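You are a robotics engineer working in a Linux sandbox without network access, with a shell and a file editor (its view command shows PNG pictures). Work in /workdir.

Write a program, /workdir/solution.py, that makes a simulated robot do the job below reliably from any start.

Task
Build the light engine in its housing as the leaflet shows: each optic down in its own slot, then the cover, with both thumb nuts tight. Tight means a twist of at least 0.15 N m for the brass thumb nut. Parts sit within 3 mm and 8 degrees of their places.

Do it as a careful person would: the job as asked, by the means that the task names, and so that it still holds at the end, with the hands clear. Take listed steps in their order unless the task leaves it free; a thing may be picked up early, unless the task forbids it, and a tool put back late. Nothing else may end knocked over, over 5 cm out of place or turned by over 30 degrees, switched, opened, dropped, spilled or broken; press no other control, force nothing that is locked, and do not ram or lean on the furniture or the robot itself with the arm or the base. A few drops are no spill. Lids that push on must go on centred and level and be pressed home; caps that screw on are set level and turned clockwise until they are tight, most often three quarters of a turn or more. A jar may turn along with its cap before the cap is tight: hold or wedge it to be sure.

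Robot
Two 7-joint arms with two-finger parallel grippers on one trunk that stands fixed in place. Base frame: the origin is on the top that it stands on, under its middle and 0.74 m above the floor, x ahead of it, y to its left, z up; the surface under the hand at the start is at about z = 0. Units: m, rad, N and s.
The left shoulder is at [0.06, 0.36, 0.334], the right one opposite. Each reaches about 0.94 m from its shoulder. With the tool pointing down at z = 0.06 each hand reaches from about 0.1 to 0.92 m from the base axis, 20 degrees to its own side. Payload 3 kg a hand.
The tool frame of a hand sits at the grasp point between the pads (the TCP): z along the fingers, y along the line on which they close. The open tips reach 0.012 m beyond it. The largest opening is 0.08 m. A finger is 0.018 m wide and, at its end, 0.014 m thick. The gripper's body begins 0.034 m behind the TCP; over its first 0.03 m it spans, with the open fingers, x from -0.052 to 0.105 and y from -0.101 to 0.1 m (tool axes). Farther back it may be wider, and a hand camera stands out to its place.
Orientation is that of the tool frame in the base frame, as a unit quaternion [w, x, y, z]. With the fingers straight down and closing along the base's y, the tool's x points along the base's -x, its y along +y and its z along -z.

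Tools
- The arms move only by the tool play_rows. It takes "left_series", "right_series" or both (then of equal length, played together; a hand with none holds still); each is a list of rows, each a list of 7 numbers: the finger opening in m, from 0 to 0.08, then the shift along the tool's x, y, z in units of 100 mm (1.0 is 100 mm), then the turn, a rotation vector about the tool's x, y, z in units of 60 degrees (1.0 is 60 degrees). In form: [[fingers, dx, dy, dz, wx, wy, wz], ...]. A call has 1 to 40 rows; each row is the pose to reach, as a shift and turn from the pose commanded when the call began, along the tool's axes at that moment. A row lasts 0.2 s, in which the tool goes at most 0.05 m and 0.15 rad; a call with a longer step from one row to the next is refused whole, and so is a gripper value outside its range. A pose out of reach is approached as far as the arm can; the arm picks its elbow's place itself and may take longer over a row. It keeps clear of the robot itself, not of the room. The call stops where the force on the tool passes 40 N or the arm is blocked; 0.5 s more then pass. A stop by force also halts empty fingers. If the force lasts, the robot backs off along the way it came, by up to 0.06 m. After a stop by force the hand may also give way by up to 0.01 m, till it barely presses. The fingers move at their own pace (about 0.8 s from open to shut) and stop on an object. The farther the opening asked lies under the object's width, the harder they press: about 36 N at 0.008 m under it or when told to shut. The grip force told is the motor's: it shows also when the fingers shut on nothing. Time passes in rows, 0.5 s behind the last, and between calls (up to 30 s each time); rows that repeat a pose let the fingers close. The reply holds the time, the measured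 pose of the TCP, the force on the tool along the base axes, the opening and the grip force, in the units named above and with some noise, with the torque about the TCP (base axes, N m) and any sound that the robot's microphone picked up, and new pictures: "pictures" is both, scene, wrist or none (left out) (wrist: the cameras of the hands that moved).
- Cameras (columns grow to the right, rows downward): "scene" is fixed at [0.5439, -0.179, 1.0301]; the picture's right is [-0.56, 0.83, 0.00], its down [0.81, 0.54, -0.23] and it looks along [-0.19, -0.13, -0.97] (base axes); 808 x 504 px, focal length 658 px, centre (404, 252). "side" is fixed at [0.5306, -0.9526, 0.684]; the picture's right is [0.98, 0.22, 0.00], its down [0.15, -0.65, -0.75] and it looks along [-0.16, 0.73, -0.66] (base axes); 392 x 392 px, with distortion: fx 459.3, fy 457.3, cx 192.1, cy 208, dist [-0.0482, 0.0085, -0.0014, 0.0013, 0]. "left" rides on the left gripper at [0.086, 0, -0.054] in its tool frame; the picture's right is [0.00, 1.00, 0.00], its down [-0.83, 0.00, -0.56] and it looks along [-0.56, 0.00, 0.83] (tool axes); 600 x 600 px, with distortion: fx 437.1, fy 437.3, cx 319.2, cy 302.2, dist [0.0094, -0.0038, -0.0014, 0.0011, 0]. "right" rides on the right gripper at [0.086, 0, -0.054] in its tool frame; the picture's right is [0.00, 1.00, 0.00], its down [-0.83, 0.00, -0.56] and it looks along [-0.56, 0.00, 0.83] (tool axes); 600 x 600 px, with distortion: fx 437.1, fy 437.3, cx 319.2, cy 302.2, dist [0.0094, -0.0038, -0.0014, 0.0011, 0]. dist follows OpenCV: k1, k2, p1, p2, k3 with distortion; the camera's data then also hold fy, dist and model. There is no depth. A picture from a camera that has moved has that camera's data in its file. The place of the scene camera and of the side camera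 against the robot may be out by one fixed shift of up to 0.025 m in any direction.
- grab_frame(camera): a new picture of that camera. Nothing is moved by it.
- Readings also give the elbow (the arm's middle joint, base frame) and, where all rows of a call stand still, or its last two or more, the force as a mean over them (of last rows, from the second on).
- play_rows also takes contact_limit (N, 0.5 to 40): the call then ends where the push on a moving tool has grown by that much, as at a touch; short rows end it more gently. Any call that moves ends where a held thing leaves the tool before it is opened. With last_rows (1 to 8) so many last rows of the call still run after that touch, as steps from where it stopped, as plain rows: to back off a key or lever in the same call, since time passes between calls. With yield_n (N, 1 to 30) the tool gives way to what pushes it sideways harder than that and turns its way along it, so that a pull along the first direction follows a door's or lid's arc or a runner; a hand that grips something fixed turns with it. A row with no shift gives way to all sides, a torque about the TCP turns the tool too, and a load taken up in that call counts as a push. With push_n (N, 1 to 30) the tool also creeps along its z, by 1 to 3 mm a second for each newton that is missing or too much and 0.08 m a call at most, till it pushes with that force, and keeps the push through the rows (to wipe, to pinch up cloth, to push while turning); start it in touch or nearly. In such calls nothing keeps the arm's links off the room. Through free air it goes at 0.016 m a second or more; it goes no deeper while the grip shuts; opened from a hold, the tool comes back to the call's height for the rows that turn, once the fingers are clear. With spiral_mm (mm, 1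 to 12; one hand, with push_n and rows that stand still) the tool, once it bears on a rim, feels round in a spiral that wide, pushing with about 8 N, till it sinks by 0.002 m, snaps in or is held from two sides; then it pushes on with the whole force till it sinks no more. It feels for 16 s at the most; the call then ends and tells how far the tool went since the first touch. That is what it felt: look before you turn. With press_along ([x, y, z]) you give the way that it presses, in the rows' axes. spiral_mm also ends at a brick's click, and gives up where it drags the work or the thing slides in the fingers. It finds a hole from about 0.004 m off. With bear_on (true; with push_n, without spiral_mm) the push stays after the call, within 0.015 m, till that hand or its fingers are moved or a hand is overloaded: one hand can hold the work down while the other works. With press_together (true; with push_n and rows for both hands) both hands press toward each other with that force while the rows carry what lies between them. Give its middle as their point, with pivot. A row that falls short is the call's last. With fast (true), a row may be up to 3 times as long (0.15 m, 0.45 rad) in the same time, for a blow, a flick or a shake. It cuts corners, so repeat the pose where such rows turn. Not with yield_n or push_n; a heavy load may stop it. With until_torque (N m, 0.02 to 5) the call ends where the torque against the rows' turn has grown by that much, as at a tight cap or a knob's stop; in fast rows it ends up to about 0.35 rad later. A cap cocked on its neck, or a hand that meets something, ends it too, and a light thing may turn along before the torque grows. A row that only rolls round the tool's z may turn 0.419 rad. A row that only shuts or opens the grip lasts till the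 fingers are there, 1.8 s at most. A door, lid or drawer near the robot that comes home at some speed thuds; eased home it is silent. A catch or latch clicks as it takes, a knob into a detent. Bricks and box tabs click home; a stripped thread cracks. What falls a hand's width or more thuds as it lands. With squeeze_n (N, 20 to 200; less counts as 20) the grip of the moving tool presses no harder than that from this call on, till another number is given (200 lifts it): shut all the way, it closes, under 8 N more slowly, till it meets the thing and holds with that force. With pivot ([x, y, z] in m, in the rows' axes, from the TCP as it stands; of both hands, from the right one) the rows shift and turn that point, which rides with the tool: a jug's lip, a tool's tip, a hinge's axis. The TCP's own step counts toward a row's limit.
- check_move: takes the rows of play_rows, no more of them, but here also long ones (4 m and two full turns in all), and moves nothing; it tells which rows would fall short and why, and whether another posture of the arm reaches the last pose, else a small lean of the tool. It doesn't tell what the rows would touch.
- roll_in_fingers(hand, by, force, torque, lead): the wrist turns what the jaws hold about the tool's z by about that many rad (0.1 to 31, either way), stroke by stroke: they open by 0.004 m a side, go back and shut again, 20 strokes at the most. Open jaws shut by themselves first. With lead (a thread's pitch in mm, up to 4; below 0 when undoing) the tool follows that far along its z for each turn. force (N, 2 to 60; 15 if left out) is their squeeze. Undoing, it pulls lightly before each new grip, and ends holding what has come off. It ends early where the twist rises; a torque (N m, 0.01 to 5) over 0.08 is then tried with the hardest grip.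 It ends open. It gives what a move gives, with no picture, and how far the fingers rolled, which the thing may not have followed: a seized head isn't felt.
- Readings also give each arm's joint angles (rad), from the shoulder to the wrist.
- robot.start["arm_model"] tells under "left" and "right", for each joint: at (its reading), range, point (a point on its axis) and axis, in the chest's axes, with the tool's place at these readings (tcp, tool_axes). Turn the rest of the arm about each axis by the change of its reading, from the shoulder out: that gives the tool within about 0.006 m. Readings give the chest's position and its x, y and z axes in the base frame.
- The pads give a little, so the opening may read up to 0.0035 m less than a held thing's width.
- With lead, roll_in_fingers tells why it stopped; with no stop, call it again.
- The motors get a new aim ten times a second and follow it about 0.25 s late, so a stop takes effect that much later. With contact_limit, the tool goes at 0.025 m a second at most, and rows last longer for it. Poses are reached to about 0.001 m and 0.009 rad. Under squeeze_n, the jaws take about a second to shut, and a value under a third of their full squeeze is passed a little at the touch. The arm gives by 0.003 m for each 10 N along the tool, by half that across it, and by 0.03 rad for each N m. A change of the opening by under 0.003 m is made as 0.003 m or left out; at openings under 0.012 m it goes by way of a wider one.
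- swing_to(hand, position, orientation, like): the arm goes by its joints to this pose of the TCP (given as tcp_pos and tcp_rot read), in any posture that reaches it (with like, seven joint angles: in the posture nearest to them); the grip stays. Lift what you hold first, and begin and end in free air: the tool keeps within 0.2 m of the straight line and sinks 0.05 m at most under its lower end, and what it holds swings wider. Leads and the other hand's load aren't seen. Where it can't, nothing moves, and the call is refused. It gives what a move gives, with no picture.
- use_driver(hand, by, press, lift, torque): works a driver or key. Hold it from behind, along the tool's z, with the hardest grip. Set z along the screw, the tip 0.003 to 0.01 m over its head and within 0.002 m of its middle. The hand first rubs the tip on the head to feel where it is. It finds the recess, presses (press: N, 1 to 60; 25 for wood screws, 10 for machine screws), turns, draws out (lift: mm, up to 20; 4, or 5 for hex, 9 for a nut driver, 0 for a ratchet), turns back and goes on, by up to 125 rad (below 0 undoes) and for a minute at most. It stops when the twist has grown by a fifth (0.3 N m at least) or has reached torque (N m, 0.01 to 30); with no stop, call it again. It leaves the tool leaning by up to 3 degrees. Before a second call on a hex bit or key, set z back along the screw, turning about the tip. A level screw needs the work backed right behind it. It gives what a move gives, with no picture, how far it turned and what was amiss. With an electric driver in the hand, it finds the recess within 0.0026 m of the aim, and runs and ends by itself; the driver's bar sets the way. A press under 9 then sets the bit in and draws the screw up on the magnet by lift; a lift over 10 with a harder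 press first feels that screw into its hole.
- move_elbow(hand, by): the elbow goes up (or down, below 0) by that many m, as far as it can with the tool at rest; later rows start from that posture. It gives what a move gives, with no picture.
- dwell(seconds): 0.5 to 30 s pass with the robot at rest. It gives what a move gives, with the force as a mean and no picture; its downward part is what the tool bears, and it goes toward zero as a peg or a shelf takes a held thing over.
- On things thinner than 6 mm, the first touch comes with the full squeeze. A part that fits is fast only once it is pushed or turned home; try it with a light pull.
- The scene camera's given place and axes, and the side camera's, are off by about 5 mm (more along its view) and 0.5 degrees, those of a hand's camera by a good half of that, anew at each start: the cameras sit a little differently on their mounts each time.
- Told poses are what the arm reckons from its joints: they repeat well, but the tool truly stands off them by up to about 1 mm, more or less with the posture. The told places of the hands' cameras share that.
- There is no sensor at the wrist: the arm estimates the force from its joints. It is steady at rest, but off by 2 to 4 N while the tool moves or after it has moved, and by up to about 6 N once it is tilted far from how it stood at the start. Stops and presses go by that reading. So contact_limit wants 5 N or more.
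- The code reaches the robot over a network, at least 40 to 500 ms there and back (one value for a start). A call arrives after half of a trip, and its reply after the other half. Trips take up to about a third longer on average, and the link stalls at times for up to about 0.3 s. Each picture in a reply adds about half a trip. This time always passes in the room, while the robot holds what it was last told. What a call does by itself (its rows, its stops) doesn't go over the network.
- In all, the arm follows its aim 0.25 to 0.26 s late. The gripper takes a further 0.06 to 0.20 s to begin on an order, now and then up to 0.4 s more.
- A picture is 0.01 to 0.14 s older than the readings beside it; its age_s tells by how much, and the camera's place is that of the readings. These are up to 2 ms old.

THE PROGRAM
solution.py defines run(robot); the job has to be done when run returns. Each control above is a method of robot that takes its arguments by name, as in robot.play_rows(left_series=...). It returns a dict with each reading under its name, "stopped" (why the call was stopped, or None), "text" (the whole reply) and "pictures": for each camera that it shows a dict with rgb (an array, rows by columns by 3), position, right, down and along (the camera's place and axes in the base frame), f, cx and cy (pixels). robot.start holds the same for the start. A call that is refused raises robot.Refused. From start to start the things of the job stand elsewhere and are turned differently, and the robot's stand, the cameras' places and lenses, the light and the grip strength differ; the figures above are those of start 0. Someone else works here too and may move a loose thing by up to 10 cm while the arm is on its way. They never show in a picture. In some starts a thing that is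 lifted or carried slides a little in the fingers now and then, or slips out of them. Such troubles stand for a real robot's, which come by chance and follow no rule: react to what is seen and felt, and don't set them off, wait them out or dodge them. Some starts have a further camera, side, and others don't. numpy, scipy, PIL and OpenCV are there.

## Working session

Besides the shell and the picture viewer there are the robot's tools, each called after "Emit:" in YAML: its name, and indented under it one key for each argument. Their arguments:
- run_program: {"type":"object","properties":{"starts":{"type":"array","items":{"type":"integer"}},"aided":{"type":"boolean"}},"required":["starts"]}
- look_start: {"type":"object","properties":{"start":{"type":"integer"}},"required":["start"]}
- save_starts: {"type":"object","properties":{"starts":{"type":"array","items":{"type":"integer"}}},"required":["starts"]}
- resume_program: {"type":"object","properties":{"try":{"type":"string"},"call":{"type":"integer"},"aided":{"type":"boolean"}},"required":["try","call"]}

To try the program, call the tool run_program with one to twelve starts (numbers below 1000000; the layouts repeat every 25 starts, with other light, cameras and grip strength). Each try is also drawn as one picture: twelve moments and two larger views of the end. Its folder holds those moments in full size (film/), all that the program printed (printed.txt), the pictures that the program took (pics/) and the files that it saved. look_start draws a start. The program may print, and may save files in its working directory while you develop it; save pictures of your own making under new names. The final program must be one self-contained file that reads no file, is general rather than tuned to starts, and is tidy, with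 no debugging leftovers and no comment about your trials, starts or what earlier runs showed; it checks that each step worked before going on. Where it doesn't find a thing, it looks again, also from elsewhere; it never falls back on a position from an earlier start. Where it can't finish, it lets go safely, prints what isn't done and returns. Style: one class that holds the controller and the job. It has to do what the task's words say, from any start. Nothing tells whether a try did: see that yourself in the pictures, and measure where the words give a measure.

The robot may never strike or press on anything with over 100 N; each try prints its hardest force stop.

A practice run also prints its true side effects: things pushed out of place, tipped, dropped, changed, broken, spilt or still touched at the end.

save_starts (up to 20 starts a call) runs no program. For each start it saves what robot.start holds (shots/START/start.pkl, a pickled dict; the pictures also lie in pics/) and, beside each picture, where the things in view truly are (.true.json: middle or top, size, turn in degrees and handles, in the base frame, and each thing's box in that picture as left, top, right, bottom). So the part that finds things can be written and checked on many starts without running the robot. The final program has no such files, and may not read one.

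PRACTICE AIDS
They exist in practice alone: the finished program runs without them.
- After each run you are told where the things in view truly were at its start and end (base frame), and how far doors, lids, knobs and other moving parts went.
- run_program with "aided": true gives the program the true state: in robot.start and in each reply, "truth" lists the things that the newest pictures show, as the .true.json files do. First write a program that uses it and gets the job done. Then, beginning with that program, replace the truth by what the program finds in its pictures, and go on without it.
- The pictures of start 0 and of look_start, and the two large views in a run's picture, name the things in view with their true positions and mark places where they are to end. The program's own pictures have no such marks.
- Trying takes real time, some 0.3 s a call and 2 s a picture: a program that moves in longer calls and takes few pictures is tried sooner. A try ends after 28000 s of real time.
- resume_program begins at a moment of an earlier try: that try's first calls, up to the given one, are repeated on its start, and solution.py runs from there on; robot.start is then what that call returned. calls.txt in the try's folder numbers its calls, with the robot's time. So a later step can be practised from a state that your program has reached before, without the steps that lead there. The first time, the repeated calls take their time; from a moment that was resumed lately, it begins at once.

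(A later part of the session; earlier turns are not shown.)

View /workdir/view/m1.png

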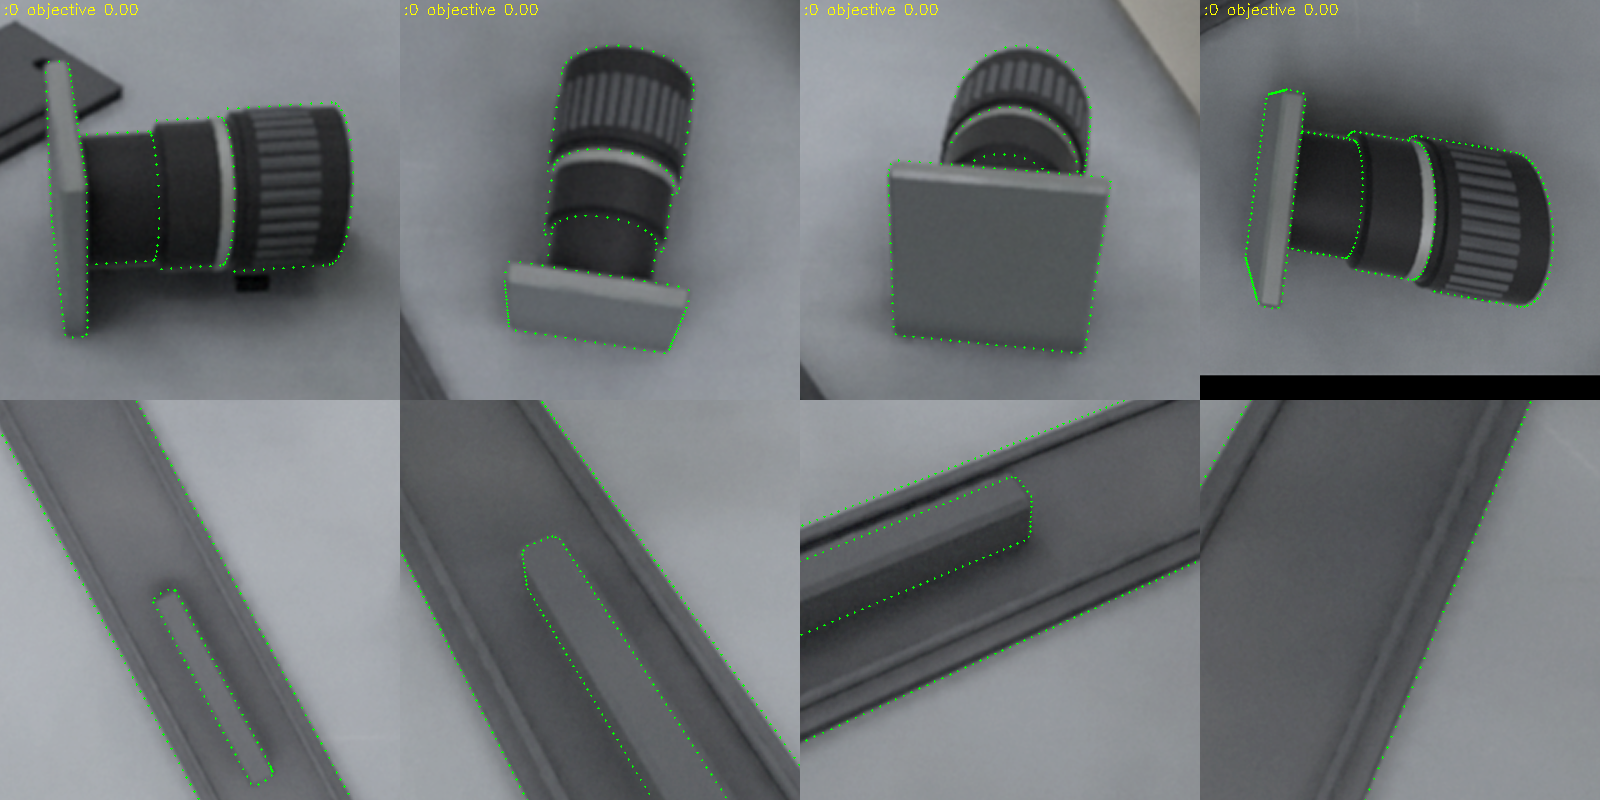

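```bash
cd /workdir && ls -la . src dev && wc -l src/*
```

```text
.:
total 108
drwxr-xr-x  9 agent agent  4096 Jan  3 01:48 .
drwxr-xr-x 22 root  root   4096 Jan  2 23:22 ..
-rw-r--r--  1 agent agent   430 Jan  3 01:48 build.py
drwxr-xr-x  2 agent agent  4096 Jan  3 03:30 dev
drwxr-xr-x  2 agent agent  4096 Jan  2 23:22 pics
drwxr-xr-x 17 agent agent  4096 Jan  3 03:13 runs
drwxr-xr-x 27 agent agent  4096 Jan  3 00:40 shots
-rw-r--r--  1 agent agent 61492 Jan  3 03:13 solution.py
drwxr-xr-x  2 agent agent  4096 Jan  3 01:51 src
drwxr-xr-x  3 agent agent  4096 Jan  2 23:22 start0
drwxr-xr-x  2 agent agent  4096 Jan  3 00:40 view

dev:
total 96
drwxr-xr-x 2 agent agent 4096 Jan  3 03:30 .
drwxr-xr-x 9 agent agent 4096 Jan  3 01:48 ..
-rw-r--r-- 1 agent agent 2164 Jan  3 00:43 base.py
-rw-r--r-- 1 agent agent 2599 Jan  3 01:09 cal0.py
-rw-r--r-- 1 agent agent  224 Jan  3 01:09 cal6.npy
-rw-r--r-- 1 agent agent  440 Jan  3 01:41 cal6.pkl
-rw-r--r-- 1 agent agent 1282 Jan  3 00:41 cam.py
-rw-r--r-- 1 agent agent 3752 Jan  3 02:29 hooks.py
-rwxr-xr-x 1 agent agent  294 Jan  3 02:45 lg.sh
-rw-r--r-- 1 agent agent  888 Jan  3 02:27 mont.py
-rw-r--r-- 1 agent agent  716 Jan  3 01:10 o2.py
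-rw-r--r-- 1 agent agent 1219 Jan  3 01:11 o3.py
-rw-r--r-- 1 agent agent 1234 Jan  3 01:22 o4.py
-rw-r--r-- 1 agent agent 1485 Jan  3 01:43 off.py
-rw-r--r-- 1 agent agent 2204 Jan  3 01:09 ortho.py
-rw-r--r-- 1 agent agent 1991 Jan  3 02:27 rec.py
-rw-r--r-- 1 agent agent  450 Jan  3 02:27 show.py
-rw-r--r-- 1 agent agent  704 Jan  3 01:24 t1.py
-rw-r--r-- 1 agent agent 1982 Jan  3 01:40 t2.py
-rw-r--r-- 1 agent agent 1476 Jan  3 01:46 t3.py
-rw-r--r-- 1 agent agent  352 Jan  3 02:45 t4.py
-rw-r--r-- 1 agent agent  765 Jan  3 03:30 t5.py
-rw-r--r-- 1 agent agent  811 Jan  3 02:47 x1.py
-rw-r--r-- 1 agent agent  905 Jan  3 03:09 x2.py

src:
total 80
drwxr-xr-x 2 agent agent  4096 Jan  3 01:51 .
drwxr-xr-x 9 agent agent  4096 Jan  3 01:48 ..
-rw-r--r-- 1 agent agent  4456 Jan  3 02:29 a_geom.py
-rw-r--r-- 1 agent agent 10553 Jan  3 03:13 b_shapes.py
-rw-r--r-- 1 agent agent 12808 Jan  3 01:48 c_vision.py
-rw-r--r-- 1 agent agent  4593 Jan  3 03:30 d_arm.py
-rw-r--r-- 1 agent agent 14969 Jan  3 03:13 e_ctrl.py
-rw-r--r-- 1 agent agent 10328 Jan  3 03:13 f_job.py
  130 src/a_geom.py
  213 src/b_shapes.py
  230 src/c_vision.py
  100 src/d_arm.py
  293 src/e_ctrl.py
  201 src/f_job.py
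 1167 total
```

```bash
cd /workdir && cat src/a_geom.py src/b_shapes.py
```

```text
"""Builds the light engine: sixteen optics into their slots, the cover, two thumb nuts.

Every thing is described by a few convex solids. These serve to find it in a
picture, to fit its outline there, and to keep hands and loads clear of it.
Lengths are in millimetres, angles in degrees, poses are 4 x 4 matrices.
"""

from contextlib import suppress
from functools import lru_cache
from itertools import product
from types import SimpleNamespace as Record

import cv2
import numpy as np
from numpy.linalg import inv, norm
from scipy.optimize import least_squares
from scipy.spatial.transform import Rotation

# ---------------------------------------------------------------- geometry

CORNERS = np.array(list(product((-1.0, 1.0), repeat=3)))
DOWN = np.diag([-1.0, 1.0, -1.0, 1.0])


def shift(x=0.0, y=0.0, z=0.0):
    pose = np.eye(4)
    pose[:3, 3] = x, y, z
    return pose


def turn(axis, degrees):
    i, j = {"x": (1, 2), "y": (2, 0), "z": (0, 1)}[axis]
    cos, sin = np.cos(np.radians(degrees)), np.sin(np.radians(degrees))
    pose = np.eye(4)
    pose[i, i], pose[i, j], pose[j, i], pose[j, j] = cos, -sin, sin, cos
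    return pose


def level(x, y, z=0.0, yaw=0.0):
    return shift(x, y, z) @ turn("z", yaw)


def nudge(step):
    """The pose of a shift and a rotation vector, given as six numbers."""
    pose = shift(*step[:3])
    pose[:3, :3] = Rotation.from_rotvec(step[3:], degrees=True).as_matrix()
    return pose


def step_of(pose):
    return np.r_[pose[:3, 3], Rotation.from_matrix(pose[:3, :3]).as_rotvec(degrees=True)]


def between(start, goal, pace=40.0):
    """Poses along the straight way to the goal, one for each row of a move."""
    step = step_of(inv(start) @ goal)
    count = int(max(norm(step[:3]) / pace, norm(step[3:]) / 8)) + 1
    return [start @ nudge(step * (index + 1) / count) for index in range(count)]


def carry(pose, points):
    return np.asarray(points) @ pose[:3, :3].T + pose[:3, 3]


def unit(vectors):
    return vectors / np.maximum(norm(vectors, axis=-1, keepdims=True), 1e-9)


def yaw_of(pose):
    return np.degrees(np.arctan2(pose[1, 0], pose[0, 0]))


def slant(pose):
    return np.degrees(np.arccos(np.clip(pose[2, 2], -1, 1)))


def distance(a, b):
    return norm(a[:3, 3] - b[:3, 3])


def angle(a, b):
    return np.degrees(np.arccos(np.clip((np.sum(a[:3, :3] * b[:3, :3]) - 1) / 2, -1, 1)))


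def boxes_of(shape, pose):
    """Boxes are a pair of arrays: their poses and their half sizes."""
    return pose @ shape.frames, shape.halves


def joined(groups):
    groups = [(np.zeros((0, 4, 4)), np.zeros((0, 3))), *groups]
    return np.concatenate([g[0] for g in groups]), np.concatenate([g[1] for g in groups])


def lowest(frames, halves):
    return np.min(frames[:, 2, 3] - np.sum(np.abs(frames[:, 2, :3]) * halves, axis=1))


def clearance(these, those, enough=40.0):
    """A lower bound of the gap between two sets of boxes, by separating axes."""
    (frames_a, halves_a), (frames_b, halves_b) = these, those
    apart = frames_a[:, None, :3, 3] - frames_b[None, :, :3, 3]
    outside = np.abs(np.einsum("abi,bij->abj", apart, frames_b[:, :3, :3])) - halves_b
    rough = norm(np.maximum(outside, 0), axis=2) - norm(halves_a, axis=1)[:, None]
    a, b = np.nonzero(rough < enough)
    if not len(a):
        return enough
    axes_a, axes_b = frames_a[a, :3, :3], frames_b[b, :3, :3]
    rows_a, rows_b = axes_a.transpose(0, 2, 1), axes_b.transpose(0, 2, 1)
    crossed = np.cross(rows_a[:, :, None], rows_b[:, None]).reshape(-1, 9, 3)
    axes = np.concatenate([rows_a, rows_b, unit(crossed + 1e-7)], axis=1)
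    gaps = (np.abs(axes @ apart[a, b, :, None])
            - np.abs(axes @ axes_a) @ halves_a[a, :, None]
            - np.abs(axes @ axes_b) @ halves_b[b, :, None])
    return min(enough, gaps.max(axis=(1, 2)).min())


def blocked(eye, points, boxes, margin=0.0):
    """Tells for each box and each point whether the box stands between it and the eye."""
    result = np.zeros((len(boxes[0]), len(points)), bool)
    rays = (points - eye).T
    for row, frame, half in zip(result, *boxes):
        origin = ((eye - frame[:3, 3]) @ frame[:3, :3])[:, None]
        pace = 1 / (frame[:3, :3].T @ rays + 1e-9)
        middle, spread = -origin * pace, (half + margin)[:, None] * np.abs(pace)
        enters, leaves = (middle - spread).max(axis=0), (middle + spread).min(axis=0)
        row[:] = (enters < leaves) & (enters < 1) & (leaves > 0)
    return result


# ---------------------------------------------------------------- shapes

# Colours are ratios to the colour of the table.
BLACK, DARK, GREY, WHITE = (.22, .22, .22), (.4, .4, .4), (.65, .67, .65), (1.45, 1.45, 1.45)
SILVER, GLASS, CYAN = (1.3, 1.32, 1.28), (1.2, 1.3, 1.3), (1.05, 1.27, 1.27)
BEIGE, PAPER, BRASS = (1.2, 1.15, 1.05), (1.25, 1.21, 1.06), (1.15, .8, .18)
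RED, GREEN, BLUE = (1.25, .28, .28), (.28, .8, .36), (.25, .45, .95)
ORANGE, PINK = (1.1, .5, .25), (1.4, .65, .9)
YELLOW, PURPLE = (1.4, 1.15, .25), (.65, .35, 1.0)


def solid(frame, half, points, colour, outline):
    """outline is None, "plain", or "bright" for paint that is lighter than its ground."""
    return Record(frame=frame, half=np.array(half, float), points=carry(frame, points),
                  colour=colour, outline=outline)


def block(xs, ys, zs, colour=GREY, outline=None, bevel=0.0, at=np.eye(4)):
    low, high = np.sort([xs, ys, zs]).T
    half = (high - low) / 2
    points = np.concatenate([CORNERS * (half - bevel * (1 - axis)) for axis in np.eye(3)])
    return solid(at @ shift(*(low + half)), half, np.unique(points, axis=0), colour, outline)


def drum(radius, zs, colour=GREY, outline=None, at=np.eye(4)):
    half = (zs[1] - zs[0]) / 2
    points = [(radius * np.cos(a), radius * np.sin(a), z)
              for a in np.radians(np.arange(0, 360, 10)) for z in (-half, half)]
    return solid(at @ shift(z=zs[0] + half), (radius, radius, half), points, colour, outline)


def column(radius, zs, at=np.eye(4)):
    """An eight-sided stand-in for a round obstacle."""
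    return [block(span(2 * radius), span(.83 * radius), zs, at=at @ turn("z", yaw))
            for yaw in (0, 45, 90, 135)]


def span(size):
    return -size / 2, size / 2


def shape(solids, period=360):
    """period is the turn about z after which the shape looks the same; 0 if it is round."""
    points = np.concatenate([s.points for s in solids])
    return Record(solids=solids, period=period, points=points,
                  middle=(points.min(axis=0) + points.max(axis=0)) / 2,
                  frames=np.array([s.frame for s in solids]),
                  halves=np.array([s.half for s in solids]))


# Flat optics: width, thickness and colour.
PLATES = {
    "red panel": (28, 6, RED), "green panel": (28, 6, GREEN), "blue panel": (28, 6, BLUE),
    "mirror": (42, 5, SILVER), "relay lens": (28, 6, ORANGE),
    "pink splitter": (42, 5, PINK), "yellow splitter": (42, 5, YELLOW),
    "lens array": (36, 6, GLASS), "ultraviolet filter": (36, 5, PURPLE),
    "condenser": (36, 8, BLACK), "converter": (36, 8, BRASS),
}
FLOOR, GUIDE_TOP, POST_TOP, STUD_TOP = 12.0, 26.5, 50.5, 63.0
COVER_THICKNESS = 4.0

# The leaflet's steps in order, each with its place in the housing. The housing's
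# origin lies under the prism; x runs away from the lamp, y away from the objective.
STEPS = [
    ("prism", level(0, 0, FLOOR)),
    ("red panel", level(24, 0, FLOOR, 90)),
    ("green panel", level(0, 24, FLOOR)),
    ("blue panel", level(-24, 0, FLOOR, 90)),
    ("mirror", level(-53, 0, FLOOR, -45)),
    ("mirror", level(53, 0, FLOOR, 45)),
    ("mirror", level(53, 68, FLOOR, -45)),
    ("relay lens", level(53, 34, FLOOR)),
    ("pink splitter", level(0, 68, FLOOR, -45)),
    ("yellow splitter", level(-53, 68, FLOOR, -45)),
    ("lens array", level(-170, 68, FLOOR, 90)),
    ("lens array", level(-146, 68, FLOOR, 90)),
    ("ultraviolet filter", level(-194, 68, FLOOR, 90)),
    ("condenser", level(-96, 68, FLOOR, 90)),
    ("converter", level(-122, 68, FLOOR, 90)),
    ("objective", level(0, -52.5, FLOOR)),
    ("cover", level(-62, 68, POST_TOP)),
    ("nut", level(-211, 68, POST_TOP + COVER_THICKNESS)),
    ("nut", level(87, 68, POST_TOP + COVER_THICKNESS)),
]

# The rack has a holder made to measure for each flat optic.
RACK_ROWS = {
    -33: ("mirror", "green panel", "lens array", "pink splitter", "relay lens",
          "ultraviolet filter", "mirror"),
    33: ("condenser", "red panel", "yellow splitter", "lens array", "blue panel",
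         "mirror", "converter"),
}
HOLDERS = [(name, level(x, 32 * (index - 3), 8))
           for x, row in RACK_ROWS.items() for index, name in enumerate(row)]


def guides(width, thickness, height, at, colour):
    return [block((side * (width / 2 - 3.7), side * (width / 2 + 3.3)), span(thickness + 6.6),
                  (0, height), colour, at=at) for side in (-1, 1)]


def plate_solids(name, at=np.eye(4)):
    width, thickness, colour = PLATES[name]
    if "panel" in name:
        return [block(span(width), span(thickness), (0, 36), WHITE, "plain", .8, at),
                block(span(18), span(thickness), (36, 51), colour, "plain", .8, at)]
    return [block(span(width), span(thickness), (0, 38), colour, "plain", .8, at)]


def housing_shape():
    solids = [block((-232, 109), (37, 99), (0, 8), WHITE, bevel=1.2),
              block((-82, 82), (-75, 37), (0, 8), WHITE, bevel=1.2),
              block((-219, 96), (41, 95), (8, FLOOR), DARK),
              block((-79, 79), (-33, 41), (8, FLOOR), DARK),
              block((-26, 26), (-75, -33), (8, FLOOR), DARK, "plain", .5)]
    walls = [((-219, 96), (92, 95)), ((-219, -76), (41, 44)), ((76, 96), (41, 44)),
             ((-79, -76), (-33, 41)), ((76, 79), (-33, 41)),
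             ((-79, -27), (-33, -30)), ((27, 79), (-33, -30))]
    solids += [block(xs, ys, (FLOOR, 22), BLACK) for xs, ys in walls]
    beams = [((-189, -176), (67, 69), WHITE), ((-164, -152), (67, 69), WHITE),
             ((-140, -129), (67, 69), WHITE), ((-115, -103), (67, 69), WHITE),
             ((-89, -62), (67, 69), WHITE), ((-44, -9), (67, 69), YELLOW),
             ((9, 44), (67, 69), RED), ((-54, -52), (9, 59), BLUE), ((-1, 1), (30, 59), GREEN),
             ((52, 54), (9, 28), RED), ((52, 54), (40, 59), RED),
             ((-44, -30), (-1, 1), BLUE), ((30, 44), (-1, 1), RED)]
    solids += [block(xs, ys, (FLOOR + .1, FLOOR + .1), colour, "bright") for xs, ys, colour in beams]
    for name, place in STEPS:
        if name in PLATES:
            width, thickness, colour = PLATES[name]
            solids += guides(width, thickness, GUIDE_TOP - FLOOR, place, DARK)
            if colour is not BLACK:
                solids.append(block(span(width), span(thickness + 3), (.2, .2), colour, "bright", at=place))
        elif name == "nut":
            foot = shift(*place[:2, 3])
            solids += [drum(6.5, (FLOOR, POST_TOP), DARK, at=foot),
                       drum(2.5, (POST_TOP, STUD_TOP), SILVER, at=foot)]
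    solids += guides(44, 5, GUIDE_TOP - FLOOR, level(0, -24.5, FLOOR), DARK)
    solids += [block((8.3, 16.3), (8.3, 16.3), (FLOOR, 19), DARK, at=turn("z", yaw))
               for yaw in (0, 90, 180, 270)]
    return shape(solids)


def rack_shape(filled):
    solids = [block(span(128), span(224), (0, 8), BEIGE, "plain", 1.2)]
    for name, place in HOLDERS:
        solids += plate_solids(name, place) if filled else guides(*PLATES[name][:2], 9, place, BEIGE)
    return shape(solids)


@lru_cache(maxsize=256)
def hand_shape(gap):
    """The gripper in the tool frame: the fingers first, then its body and camera."""
    fingers = [block(span(width), (side * (gap / 2 + inner), side * (gap / 2 + outer)), zs)
               for side in (-1, 1)
               for width, inner, outer, zs in ((18, 0, 14.5, (-7, 12)), (19, 8, 20, (-16, -7)),
                                               (21, 10, 27, (-36, -16)))]
    body = [block(span(42), span(202), (-50, -34)), block(span(50), span(206), (-125, -50)),
            block((-52, 0), span(38), (-88, -42)),
            block((-16, 16), span(34), (-24, 3), at=HAND_CAMERA),
            block((20, 92), span(14), (-100, -68))]
    return Record(frames=np.array([s.frame for s in fingers + body]),
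                  halves=np.array([s.half for s in fingers + body]))


FINGER_BOXES = 6
CAMERA_TILT = 34.0
HAND_CAMERA = shift(86, 0, -54) @ turn("y", -CAMERA_TILT)
HOUSING, RACK, FULL_RACK = housing_shape(), rack_shape(False), rack_shape(True)
LEAFLET = shape([block(span(420), (0, 297), (-2, 0), PAPER, "plain", at=shift(z=6) @ turn("x", 57))])
MAST = shape(column(50, (0, 50)) + [block((-125, 45), span(70), (50, 125)),
                                    block((-110, -62), span(48), (125, 1000))])
OUT_OF_BOUNDS = shape([block(span(4000), (460, 900), (0, 1500))])
ARM_BASE = shape(column(76, (0, 140)) + column(66, (140, 240)) + column(120, (240, 400))
                 + [block((-155, 0), span(190), (0, 80))])


def pinch(point, axis, width, cost=0.0):
    """A way to hold a part: the pads meet at the point, closing along the axis."""
    return Record(point=np.array(point, float), axis=np.array(axis, float), width=width, cost=cost)


def part_kinds():
    """For each kind of part its shape, its pinches and how deep it sinks into its place."""
    across, through = (1, 0, 0), (0, 1, 0)
    kinds = {}
    for name, (width, thickness, _) in PLATES.items():
        height = 49 if "panel" in name else 30
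        pinches = [pinch((0, y, 29), across, width, abs(y)) for y in (0, -3, 3)]
        pinches += [pinch((x, 0, height), through, thickness, 12 + abs(x)) for x in (0, -3, 3)]
        kinds[name] = Record(shape=shape(plate_solids(name), 180), pinches=pinches, depth=14)
    cross = [block(span(33), span(.1), (34.1, 34.1), PINK, at=turn("z", yaw)) for yaw in (45, 135)]
    kinds["prism"] = Record(
        shape=shape([block(span(26), span(26), (0, 34), CYAN, "plain", .8), *cross], 90),
        pinches=[pinch((0, 0, 26), axis, 26) for axis in (across, through)], depth=7)
    barrel = shift(z=20) @ turn("x", -90)
    kinds["objective"] = Record(
        shape=shape([block(span(44), (25.5, 30.5), (0, 40), GREY, "plain", .8),
                     drum(13.5, (9.5, 25.5), BLACK, "plain", barrel),
                     drum(15.5, (-6, 9.5), BLACK, "plain", barrel),
                     drum(17, (-30.5, -6), BLACK, "plain", barrel)]),
        pinches=[pinch((0, -15, 22), across, 34), pinch((0, 28, 32), across, 44, 10)], depth=14)
    kinds["cover"] = Record(
        shape=shape([block(span(316), span(46), (0, COVER_THICKNESS), DARK, "plain"),
                     block(span(70), span(8), (COVER_THICKNESS, 18), DARK, "plain", 1.2)], 180),
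        pinches=[pinch((0, 0, 18), through, 8)], depth=13)
    kinds["nut"] = Record(
        shape=shape([drum(11, (5, 16), BRASS, "plain"), drum(7, (0, 5), BRASS, "plain")], 0),
        pinches=[pinch((0, 0, 15), turn("z", yaw)[:3, 0], 22) for yaw in range(0, 180, 30)], depth=9)
    return kinds


KINDS = part_kinds()
```

```bash
cd /workdir && cat src/c_vision.py src/d_arm.py
```

```text
# ---------------------------------------------------------------- vision


def project(view, points, frame=None):
    """Pixels of points in the base frame."""
    frame = view.frame if frame is None else frame
    local = (points - frame[:3, 3]) @ frame[:3, :3]
    depth = np.maximum(local[..., 2], 1.0)
    x, y = local[..., 0] / depth, local[..., 1] / depth
    k1, k2, p1, p2, k3 = view.dist
    u, v = np.clip(x, -1, 1), np.clip(y, -1, 1)
    r = u * u + v * v
    gain = 1 + r * (k1 + r * (k2 + r * k3))
    return np.stack([view.fx * (x * gain + 2 * p1 * u * v + p2 * (r + 2 * u * u)) + view.cx,
                     view.fy * (y * gain + p1 * (r + 2 * v * v) + 2 * p2 * u * v) + view.cy], axis=-1)


def inside(view, pixels, border=3):
    size = np.array(view.image.shape[1::-1])
    return ((pixels > border) & (pixels < size - 1 - border)).all(axis=-1)


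def colours_at(image, pixels):
    return cv2.remap(image, pixels.astype(np.float32), None, cv2.INTER_LINEAR,
                     borderMode=cv2.BORDER_REPLICATE)


def tones(ratios):
    """Lightness and two hues, all of them zero for the bare table."""
    red, green, blue = np.moveaxis(np.log((np.asarray(ratios, np.float32) + .25) / 1.25), -1, 0)
    return np.stack([(red + green + blue) / 3, 2 * (red - green), red + green - 2 * blue], axis=-1)


def table_colour(view, covered):
    """The commonest colour of the bench in front of the robot."""
    points = np.array(list(product(range(100, 600, 10), range(-450, 450, 10), [0.0])))
    points = points[inside(view, project(view, points))]
    points = points[~blocked(view.frame[:3, 3], points, covered).any(axis=0)]
    colours = colours_at(view.image, project(view, points)[None]) if len(points) > 50 else view.image
    return np.median(colours, axis=(0, 1)) + .1


def plan_view(view, centre, radius, cell, covered):
    """The picture laid onto the table, as tones; what the covered boxes hide is blanked."""
    steps = np.arange(-int(radius / cell), int(radius / cell) + 1) * cell
    grid = np.stack(np.broadcast_arrays(centre[0] + steps, centre[1] + steps[:, None], 0.0), axis=-1)
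    eye = view.frame[:3, 3]
    pixels = project(view, grid)
    seen = inside(view, pixels) & (norm(grid[..., :2] - eye[:2], axis=-1) < 1.7 * eye[2])
    thin = max(1, round(4 / cell))
    clear = seen[::thin, ::thin].copy()
    clear[clear] = ~blocked(eye, grid[::thin, ::thin][clear], covered, 3.0).any(axis=0)
    seen &= np.kron(clear, np.ones((thin, thin), bool))[:len(steps), :len(steps)]
    if seen.sum() < 100:
        return None
    blur = max(.4, .4 * cell * view.fx / eye[2])
    flat = colours_at(cv2.GaussianBlur(view.image, (0, 0), blur), pixels)
    values = tones(flat / view.table)
    bare = seen & (np.abs(values[..., 0]) < .4) & (norm(values[..., 1:], axis=-1) < .12)
    window = (int(120 / cell),) * 2
    share = cv2.blur(bare.astype(np.float32), window)[..., None]
    values -= cv2.blur(values * bare[..., None], window) / (share + .02)
    return Record(values=values * seen[..., None], grid=grid, cell=cell, eye=eye, seen=seen)


def sketch(form, pose, plan, anchor, half):
    """Draws a shape as the plan view would show it; gives its tones and the area around it."""
    image = np.zeros((2 * half + 1, 2 * half + 1, 4), np.float32)
    eye = plan.eye
    points = carry(pose, form.points)
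    cast = eye[:2] + (points[:, :2] - eye[:2]) * eye[2] / np.maximum(eye[2] - points[:, 2:], 20)
    pixels = np.round(((cast - anchor) / plan.cell + half) * 16).astype(np.int32)
    groups = np.split(pixels, np.cumsum([len(s.points) for s in form.solids])[:-1])
    paints = tones([s.colour for s in form.solids]).tolist()
    centres = carry(pose, form.frames[:, :3, 3])
    for index in np.argsort(centres[:, 2] - .001 * norm(centres - eye, axis=1)):
        cv2.fillConvexPoly(image, cv2.convexHull(groups[index]), (*paints[index], 1), cv2.LINE_8, 4)
    area = cv2.dilate(image[..., 3], cv2.getStructuringElement(cv2.MORPH_ELLIPSE, (9, 9)))
    return cv2.GaussianBlur(image[..., :3], (0, 0), .6), area


def detect(view, form, centre, radius, covered, rest=np.eye(4), sweep=360):
    """Seeks a shape that lies on the table as in rest, turned by up to sweep degrees.

    Gives (likeness, pose) pairs, the best first.
    """
    points = carry(rest, form.points)
    size, height = norm(points[:, :2], axis=1).max(), min(points[:, 2].max(), 50)
    cell = float(np.clip(size / 20, 1.5, 5))
    half = int((size + 1.2 * points[:, 2].max()) / cell) + 6
    tile = int(np.clip(3 * cell * view.frame[2, 3] / height, 20, 250) / cell)
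    plan = plan_view(view, centre, radius + (half + 2) * cell, cell, covered)
    if plan is None:
        return []
    energy = np.sum(plan.values ** 2, axis=-1)
    weight = np.where(plan.seen, 1, min(1, 30 / size)).astype(np.float32)
    stir = cv2.blur(energy, (int(size / cell) + 1,) * 2)
    last = len(energy) - half - 1

    def match(row, col, reach, yaws):
        top, left = max(row - reach, half), max(col - reach, half)
        window = np.s_[top - half:min(row + reach, last) + half + 1,
                       left - half:min(col + reach, last) + half + 1]
        anchor, found = plan.grid[row, col, :2], []
        for yaw in yaws:
            image, area = sketch(form, level(*anchor, 0, yaw) @ rest, plan, anchor, half)
            shared = cv2.matchTemplate(plan.values[window], image, cv2.TM_CCORR)
            total = (cv2.matchTemplate(energy[window], area, cv2.TM_CCORR)
                     + cv2.matchTemplate(weight[window], np.sum(image ** 2, axis=-1), cv2.TM_CCORR))
            _, best, _, (x, y) = cv2.minMaxLoc(2 * shared / total)
            found.append((best, top + y, left + x, yaw))
        return max(found)

    pace = float(np.clip(1200 / size, 7.5, 22.5))
    starts = range(min(half + tile, len(energy) // 2), last + tile, 2 * tile)
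    turns = np.arange(0, np.clip(form.period, 1, sweep), pace)
    rough = [match(min(row, last), min(col, last), tile, turns)
             for row, col in product(starts, repeat=2)
             if stir[max(row - tile, 0):row + tile, max(col - tile, 0):col + tile].max() > .012]
    results = []
    for _, row, col, yaw in sorted(rough, reverse=True)[:4]:
        likeness, row, col, yaw = match(row, col, 6, yaw + pace * np.linspace(-.75, .75, 7))
        results.append((likeness, level(*plan.grid[row, col], yaw) @ rest))
    return sorted(results, key=lambda result: -result[0])


def outline_samples(view, form, pose, covered):
    """Visible points on the outlines of a shape's solids, with their outward normals."""
    points, normals, owners = [], [], []
    for index, piece in enumerate(form.solids):
        if not piece.outline:
            continue
        corners = project(view, carry(pose, piece.points))
        ring = cv2.convexHull(corners.astype(np.float32), returnPoints=False)[:, 0]
        starts, ends = piece.points[ring], piece.points[np.roll(ring, -1)]
        lengths = norm(ends - starts, axis=1)
        pitch = 4 * distance(pose @ piece.frame, view.frame) / view.fx
        marks = np.arange(pitch / 2, lengths.sum(), pitch)
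        side = np.searchsorted(np.cumsum(lengths), marks)
        share = ((np.cumsum(lengths)[side] - marks) / lengths[side])[:, None]
        keep = (lengths[side] > 11.5) | (piece.outline != "bright")
        points.append((starts[side] * share + ends[side] * (1 - share))[keep])
        normals.append(unit(ends - starts)[side][keep])
        owners.append(np.full(keep.sum(), index))
    points, tangents, owners = map(np.concatenate, (points, normals, owners))
    world, eye = carry(pose, points), view.frame[:3, 3]
    pixels = project(view, world)
    normals = unit(project(view, carry(pose, points + tangents)) - pixels)[:, ::-1] * (1, -1)
    own = blocked(eye, world, boxes_of(form, pose), -.05)
    own[owners, np.arange(len(owners))] = False
    keep = inside(view, pixels) & ~own.any(axis=0) & ((world - eye) @ view.frame[:3, 2] > 20)
    keep[keep] = ~blocked(eye, world[keep] + 2 * unit(eye - world[keep]), covered, .5).any(axis=0)
    bright = np.array([s.outline == "bright" for s in form.solids])[owners]
    return Record(points=points[keep], pixels=pixels[keep], normals=normals[keep], bright=bright[keep])


def edge_strengths(view, samples, offsets):
    """How sharply the picture changes at each offset along each sample's normal."""
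    reach = np.r_[offsets[0] - 1, offsets[0] - .5, offsets, offsets[-1] + .5, offsets[-1] + 1]
    line = samples.pixels[:, None] + reach[:, None] * samples.normals[:, None]
    along = (samples.normals[:, ::-1] * (1, -1))[:, None]
    profile = np.mean([colours_at(view.image, line + k * along) for k in (-2, -1, 0, 1, 2)], axis=0)
    profile = np.sqrt(profile / view.table + .1)
    change = profile[:, :-4] - profile[:, 4:]
    lighter = change.mean(axis=2)
    strength = np.sqrt(lighter ** 2 + 2 * np.sum((change - lighter[..., None]) ** 2, axis=2))
    return np.where(samples.bright[:, None] & (lighter < 0), 0, strength)


def edge_peaks(strength, offsets):
    """The exact offset of each local maximum, and its worth from 0 to 1."""
    before, here, after = strength[:, :-2], strength[:, 1:-1], strength[:, 2:]
    peak = (here >= before) & (here > after) & (here > .012)
    exact = offsets[1:-1] + .25 * (before - after) / np.minimum(before - 2 * here + after, -1e-6) * peak
    rival = cv2.dilate(here, np.ones((1, 13), np.uint8))
    return exact, peak * here / (here + .03) * np.sqrt(here / (rival + 1e-6))


def fit(views, form, pose, slack, covered, axes=np.eye(4)):
    """Moves a shape until its outline lies on the edges in the pictures.

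    slack holds the doubt about the pose along and about the given axes. The result
    tells the pose, the share of the outline that met an edge, and the matches.
    """
    pivot = axes.copy()
    pivot[:3, 3] = carry(pose, form.middle)
    slack = np.asarray(slack, float)
    dice = np.random.default_rng(0)
    step, result = np.zeros(6), Record(pose=pose, support=0.0, count=0, matches=[])
    for stage in range(4):
        current = pivot @ nudge(step * slack) @ inv(pivot) @ pose
        seen = [(v, outline_samples(v, form, current, joined([covered, v.robot]))) for v in views]
        seen = [(view, samples) for view, samples in seen if len(samples.points)]
        if sum(len(samples.points) for _, samples in seen) < 12:
            return result
        moves = [pivot @ nudge((step + .01 * e) * slack) @ inv(pivot) @ pose for e in np.eye(6)]
        slopes = np.concatenate([
            np.stack([np.sum((project(view, carry(m, s.points)) - s.pixels) * s.normals, axis=1)
                      for m in moves], axis=1) * 100 for view, s in seen])
        spread = (1.0, .3, 0, 0)[stage]
        reach = int(np.clip(2.5 * spread * norm(slopes, axis=1).max(), 6, 60))
        offsets = np.arange(-reach, reach + .1, .5)
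        exact, worth = edge_peaks(np.concatenate([edge_strengths(*pair, offsets) for pair in seen]), offsets)
        rows, change = np.arange(len(worth)), np.zeros(6)
        for scale, blur in ((spread, 1.8), (spread / 3, 1.2), (spread / 8, .8)) if spread else ():
            field = np.max([np.roll(worth, k, axis=1) * np.exp(-(k / 2 / blur) ** 2 / 2)
                            for k in range(-8, 9)], axis=0)
            field[:, [0, -1]] = 0
            trials = np.vstack([change, change + scale * dice.standard_normal((3000, 6))])
            some = rows[::len(rows) // 300 + 1]
            cells = np.clip(np.round(2 * (trials @ slopes[some].T + reach)) - 1, 0, worth.shape[1] - 1)
            merit = field[some, cells.astype(int)].mean(axis=1)
            change = trials[np.argmax(merit - .004 * np.sum((step + trials)[:, slack > 0] ** 2, axis=1))]
        for width in (1.5, 1.0, .7, .7):
            misses = exact - (slopes @ change)[:, None]
            best = np.argmax(worth * np.exp(-(misses / (2 * width)) ** 2 / 2), axis=1)
            miss, target = misses[rows, best], exact[rows, best]
            weight = worth[rows, best] / (1 + (miss / width) ** 2) ** 2
            normal = slopes.T @ (slopes * weight[:, None]) + np.eye(6)
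            change = np.linalg.solve(normal, slopes.T @ (weight * target) - step)
        step = step + change
    met = (np.abs(miss) < 1.2) & (worth[rows, best] > .3)
    cuts = np.cumsum([len(samples.points) for _, samples in seen])[:-1]
    matches = [Record(view=view, points=s.points[ok], normals=s.normals[ok],
                      pixels=(s.pixels + offset[:, None] * s.normals)[ok])
               for (view, s), ok, offset in zip(seen, np.split(met, cuts), np.split(target, cuts))]
    return Record(pose=pivot @ nudge(step * slack) @ inv(pivot) @ pose, support=met.mean(),
                  count=len(met), matches=matches, doubt=np.sqrt(np.diag(inv(normal))) * slack)


# ---------------------------------------------------------------- arms


def polar(arm, pose):
    """A tool pose as bearing and radius from the shoulder, height, wrist twist and lean."""
    x, y = pose[:2, 3] - arm.shoulder[:2]
    bearing = np.degrees(np.arctan2(y, x))
    local = turn("z", -bearing) @ pose @ DOWN
    lean = unit(np.array([-local[1, 2], local[0, 2], 0])) * slant(local)
    twist = (yaw_of(nudge([0, 0, 0, *-lean]) @ local) - arm.twist + 180) % 360 - 180
    return np.array([bearing, np.hypot(x, y), pose[2, 3], twist, *lean[:2]])


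def from_polar(arm, place):
    bearing, radius, height, twist, *lean = place
    return (level(*arm.shoulder[:2], 0, bearing) @ nudge([radius, 0, height, *lean, 0])
            @ turn("z", twist + arm.twist) @ DOWN)


def arc(arm, start, goal):
    """Poses between two polar places, two for each row of a move."""
    change = goal - start
    length = norm([np.radians(change[0]) * max(start[1], goal[1]), *change[1:3]])
    leaning = np.radians(norm(start[4:]) + norm(goal[4:]))
    spin = abs(change[0] + change[3]) + norm(change[4:]) + abs(change[0]) * leaning
    count = 2 * int(np.ceil(max(length / 44, spin / 8)))
    return [from_polar(arm, start + change * (index + 1) / count) for index in range(count)]


def posture(arm, pose):
    """Where wrist and elbow are for a tool pose, with the elbow up.

    The strain is 0 for a pose in easy reach and rises to 1 where a joint is at its end.
    """
    axis = pose[:3, 2]
    top = pose[:3, 3] - 207 * axis
    ahead = forearm = unit((top - arm.shoulder) * (1, 1, 0))
    for _ in range(3):
        offset = unit(np.cross(axis, np.cross(forearm + .7 * ahead, axis)))
        wrist = top - 88 * offset
        stretch, along = norm(wrist - arm.shoulder), unit(wrist - arm.shoulder)
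        up = unit((0, 0, 1) - along[2] * along)
        run = min((327 ** 2 - 393 ** 2 + stretch ** 2) / (2 * stretch), 327)
        rise = np.sqrt(max(327 ** 2 - run ** 2, 0))
        dip = np.arctan2(rise, stretch - run) + np.radians(12)
        forearm = np.cos(dip) * along - np.sin(dip) * up
    bend = np.degrees(np.arctan2(forearm @ offset, forearm @ axis))
    twist = np.degrees(np.arctan2(-offset @ pose[:3, 1], -offset @ pose[:3, 0]))
    strain = max(0, (236 - stretch) / 18, (stretch - 660) / 45, (-15 - bend) / 15,
                 (abs((twist - arm.twist + 180) % 360 - 180) - 125) / 30)
    return Record(wrist=wrist, elbow=arm.shoulder + run * along + rise * up, strain=strain)


def strain(arm, *poses):
    return max(posture(arm, pose).strain for pose in poses)


def limb(start, end, radius):
    along = unit(end - start)
    across = unit(np.cross(along, (.01, .02, 1)))
    frame = shift(*(start + end) / 2)
    frame[:3, :3] = np.transpose([along, across, np.cross(along, across)])
    return frame[None], np.array([[norm(end - start) / 2 + .7 * radius, radius, radius]])


def link_boxes(arm, pose, elbow=None):
    """The links of an arm; unless it is given, the elbow is taken to be up."""
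    joints = posture(arm, pose)
    elbow = joints.elbow if elbow is None else elbow
    return joined([limb(*carry(pose, [(0, 0, -165), (0, 0, -250)]), 65),
                   limb(joints.wrist, elbow, 75), limb(elbow, arm.shoulder, 75)])


def arm_boxes(arm, pose, gap, elbow):
    return joined([boxes_of(hand_shape(gap), pose), link_boxes(arm, pose, elbow)])


def camera_pose(target, heading, tilt, range_):
    """The tool pose that puts the target in the middle of the hand's picture."""
    return level(*target, heading) @ DOWN @ turn("y", tilt) @ inv(
        shift(*carry(HAND_CAMERA, (0, 0, range_))))


def grips_of(part):
    """The tool poses in a part's frame that can hold it as it lies, each with its cost."""
    for hold, sign, tilt in product(KINDS[part.name].pinches, (1, -1), range(-180, 180, 15)):
        grip = level(*hold.point, np.degrees(np.arctan2(-sign * hold.axis[0], sign * hold.axis[1])))
        tool, hand = part.pose @ grip @ DOWN @ turn("y", tilt), hand_shape(hold.width + 2)
        if slant(tool @ DOWN) < 62:
            tool = shift(z=max(0, 1.5 - lowest(*boxes_of(hand, tool)))) @ tool
            if not part.form.period or clearance(boxes_of(hand, tool), boxes_of(part.form, part.pose)) > 0:
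                yield Record(pose=inv(part.pose) @ tool, width=hold.width, tilt=abs(tilt),
                             cost=hold.cost + .5 * abs(tilt))


def likes_of(part, pose):
    """The poses in which a part looks the same as in the given one."""
    return [pose @ turn("z", yaw) for yaw in range(0, 360, part.form.period or 30)]
```

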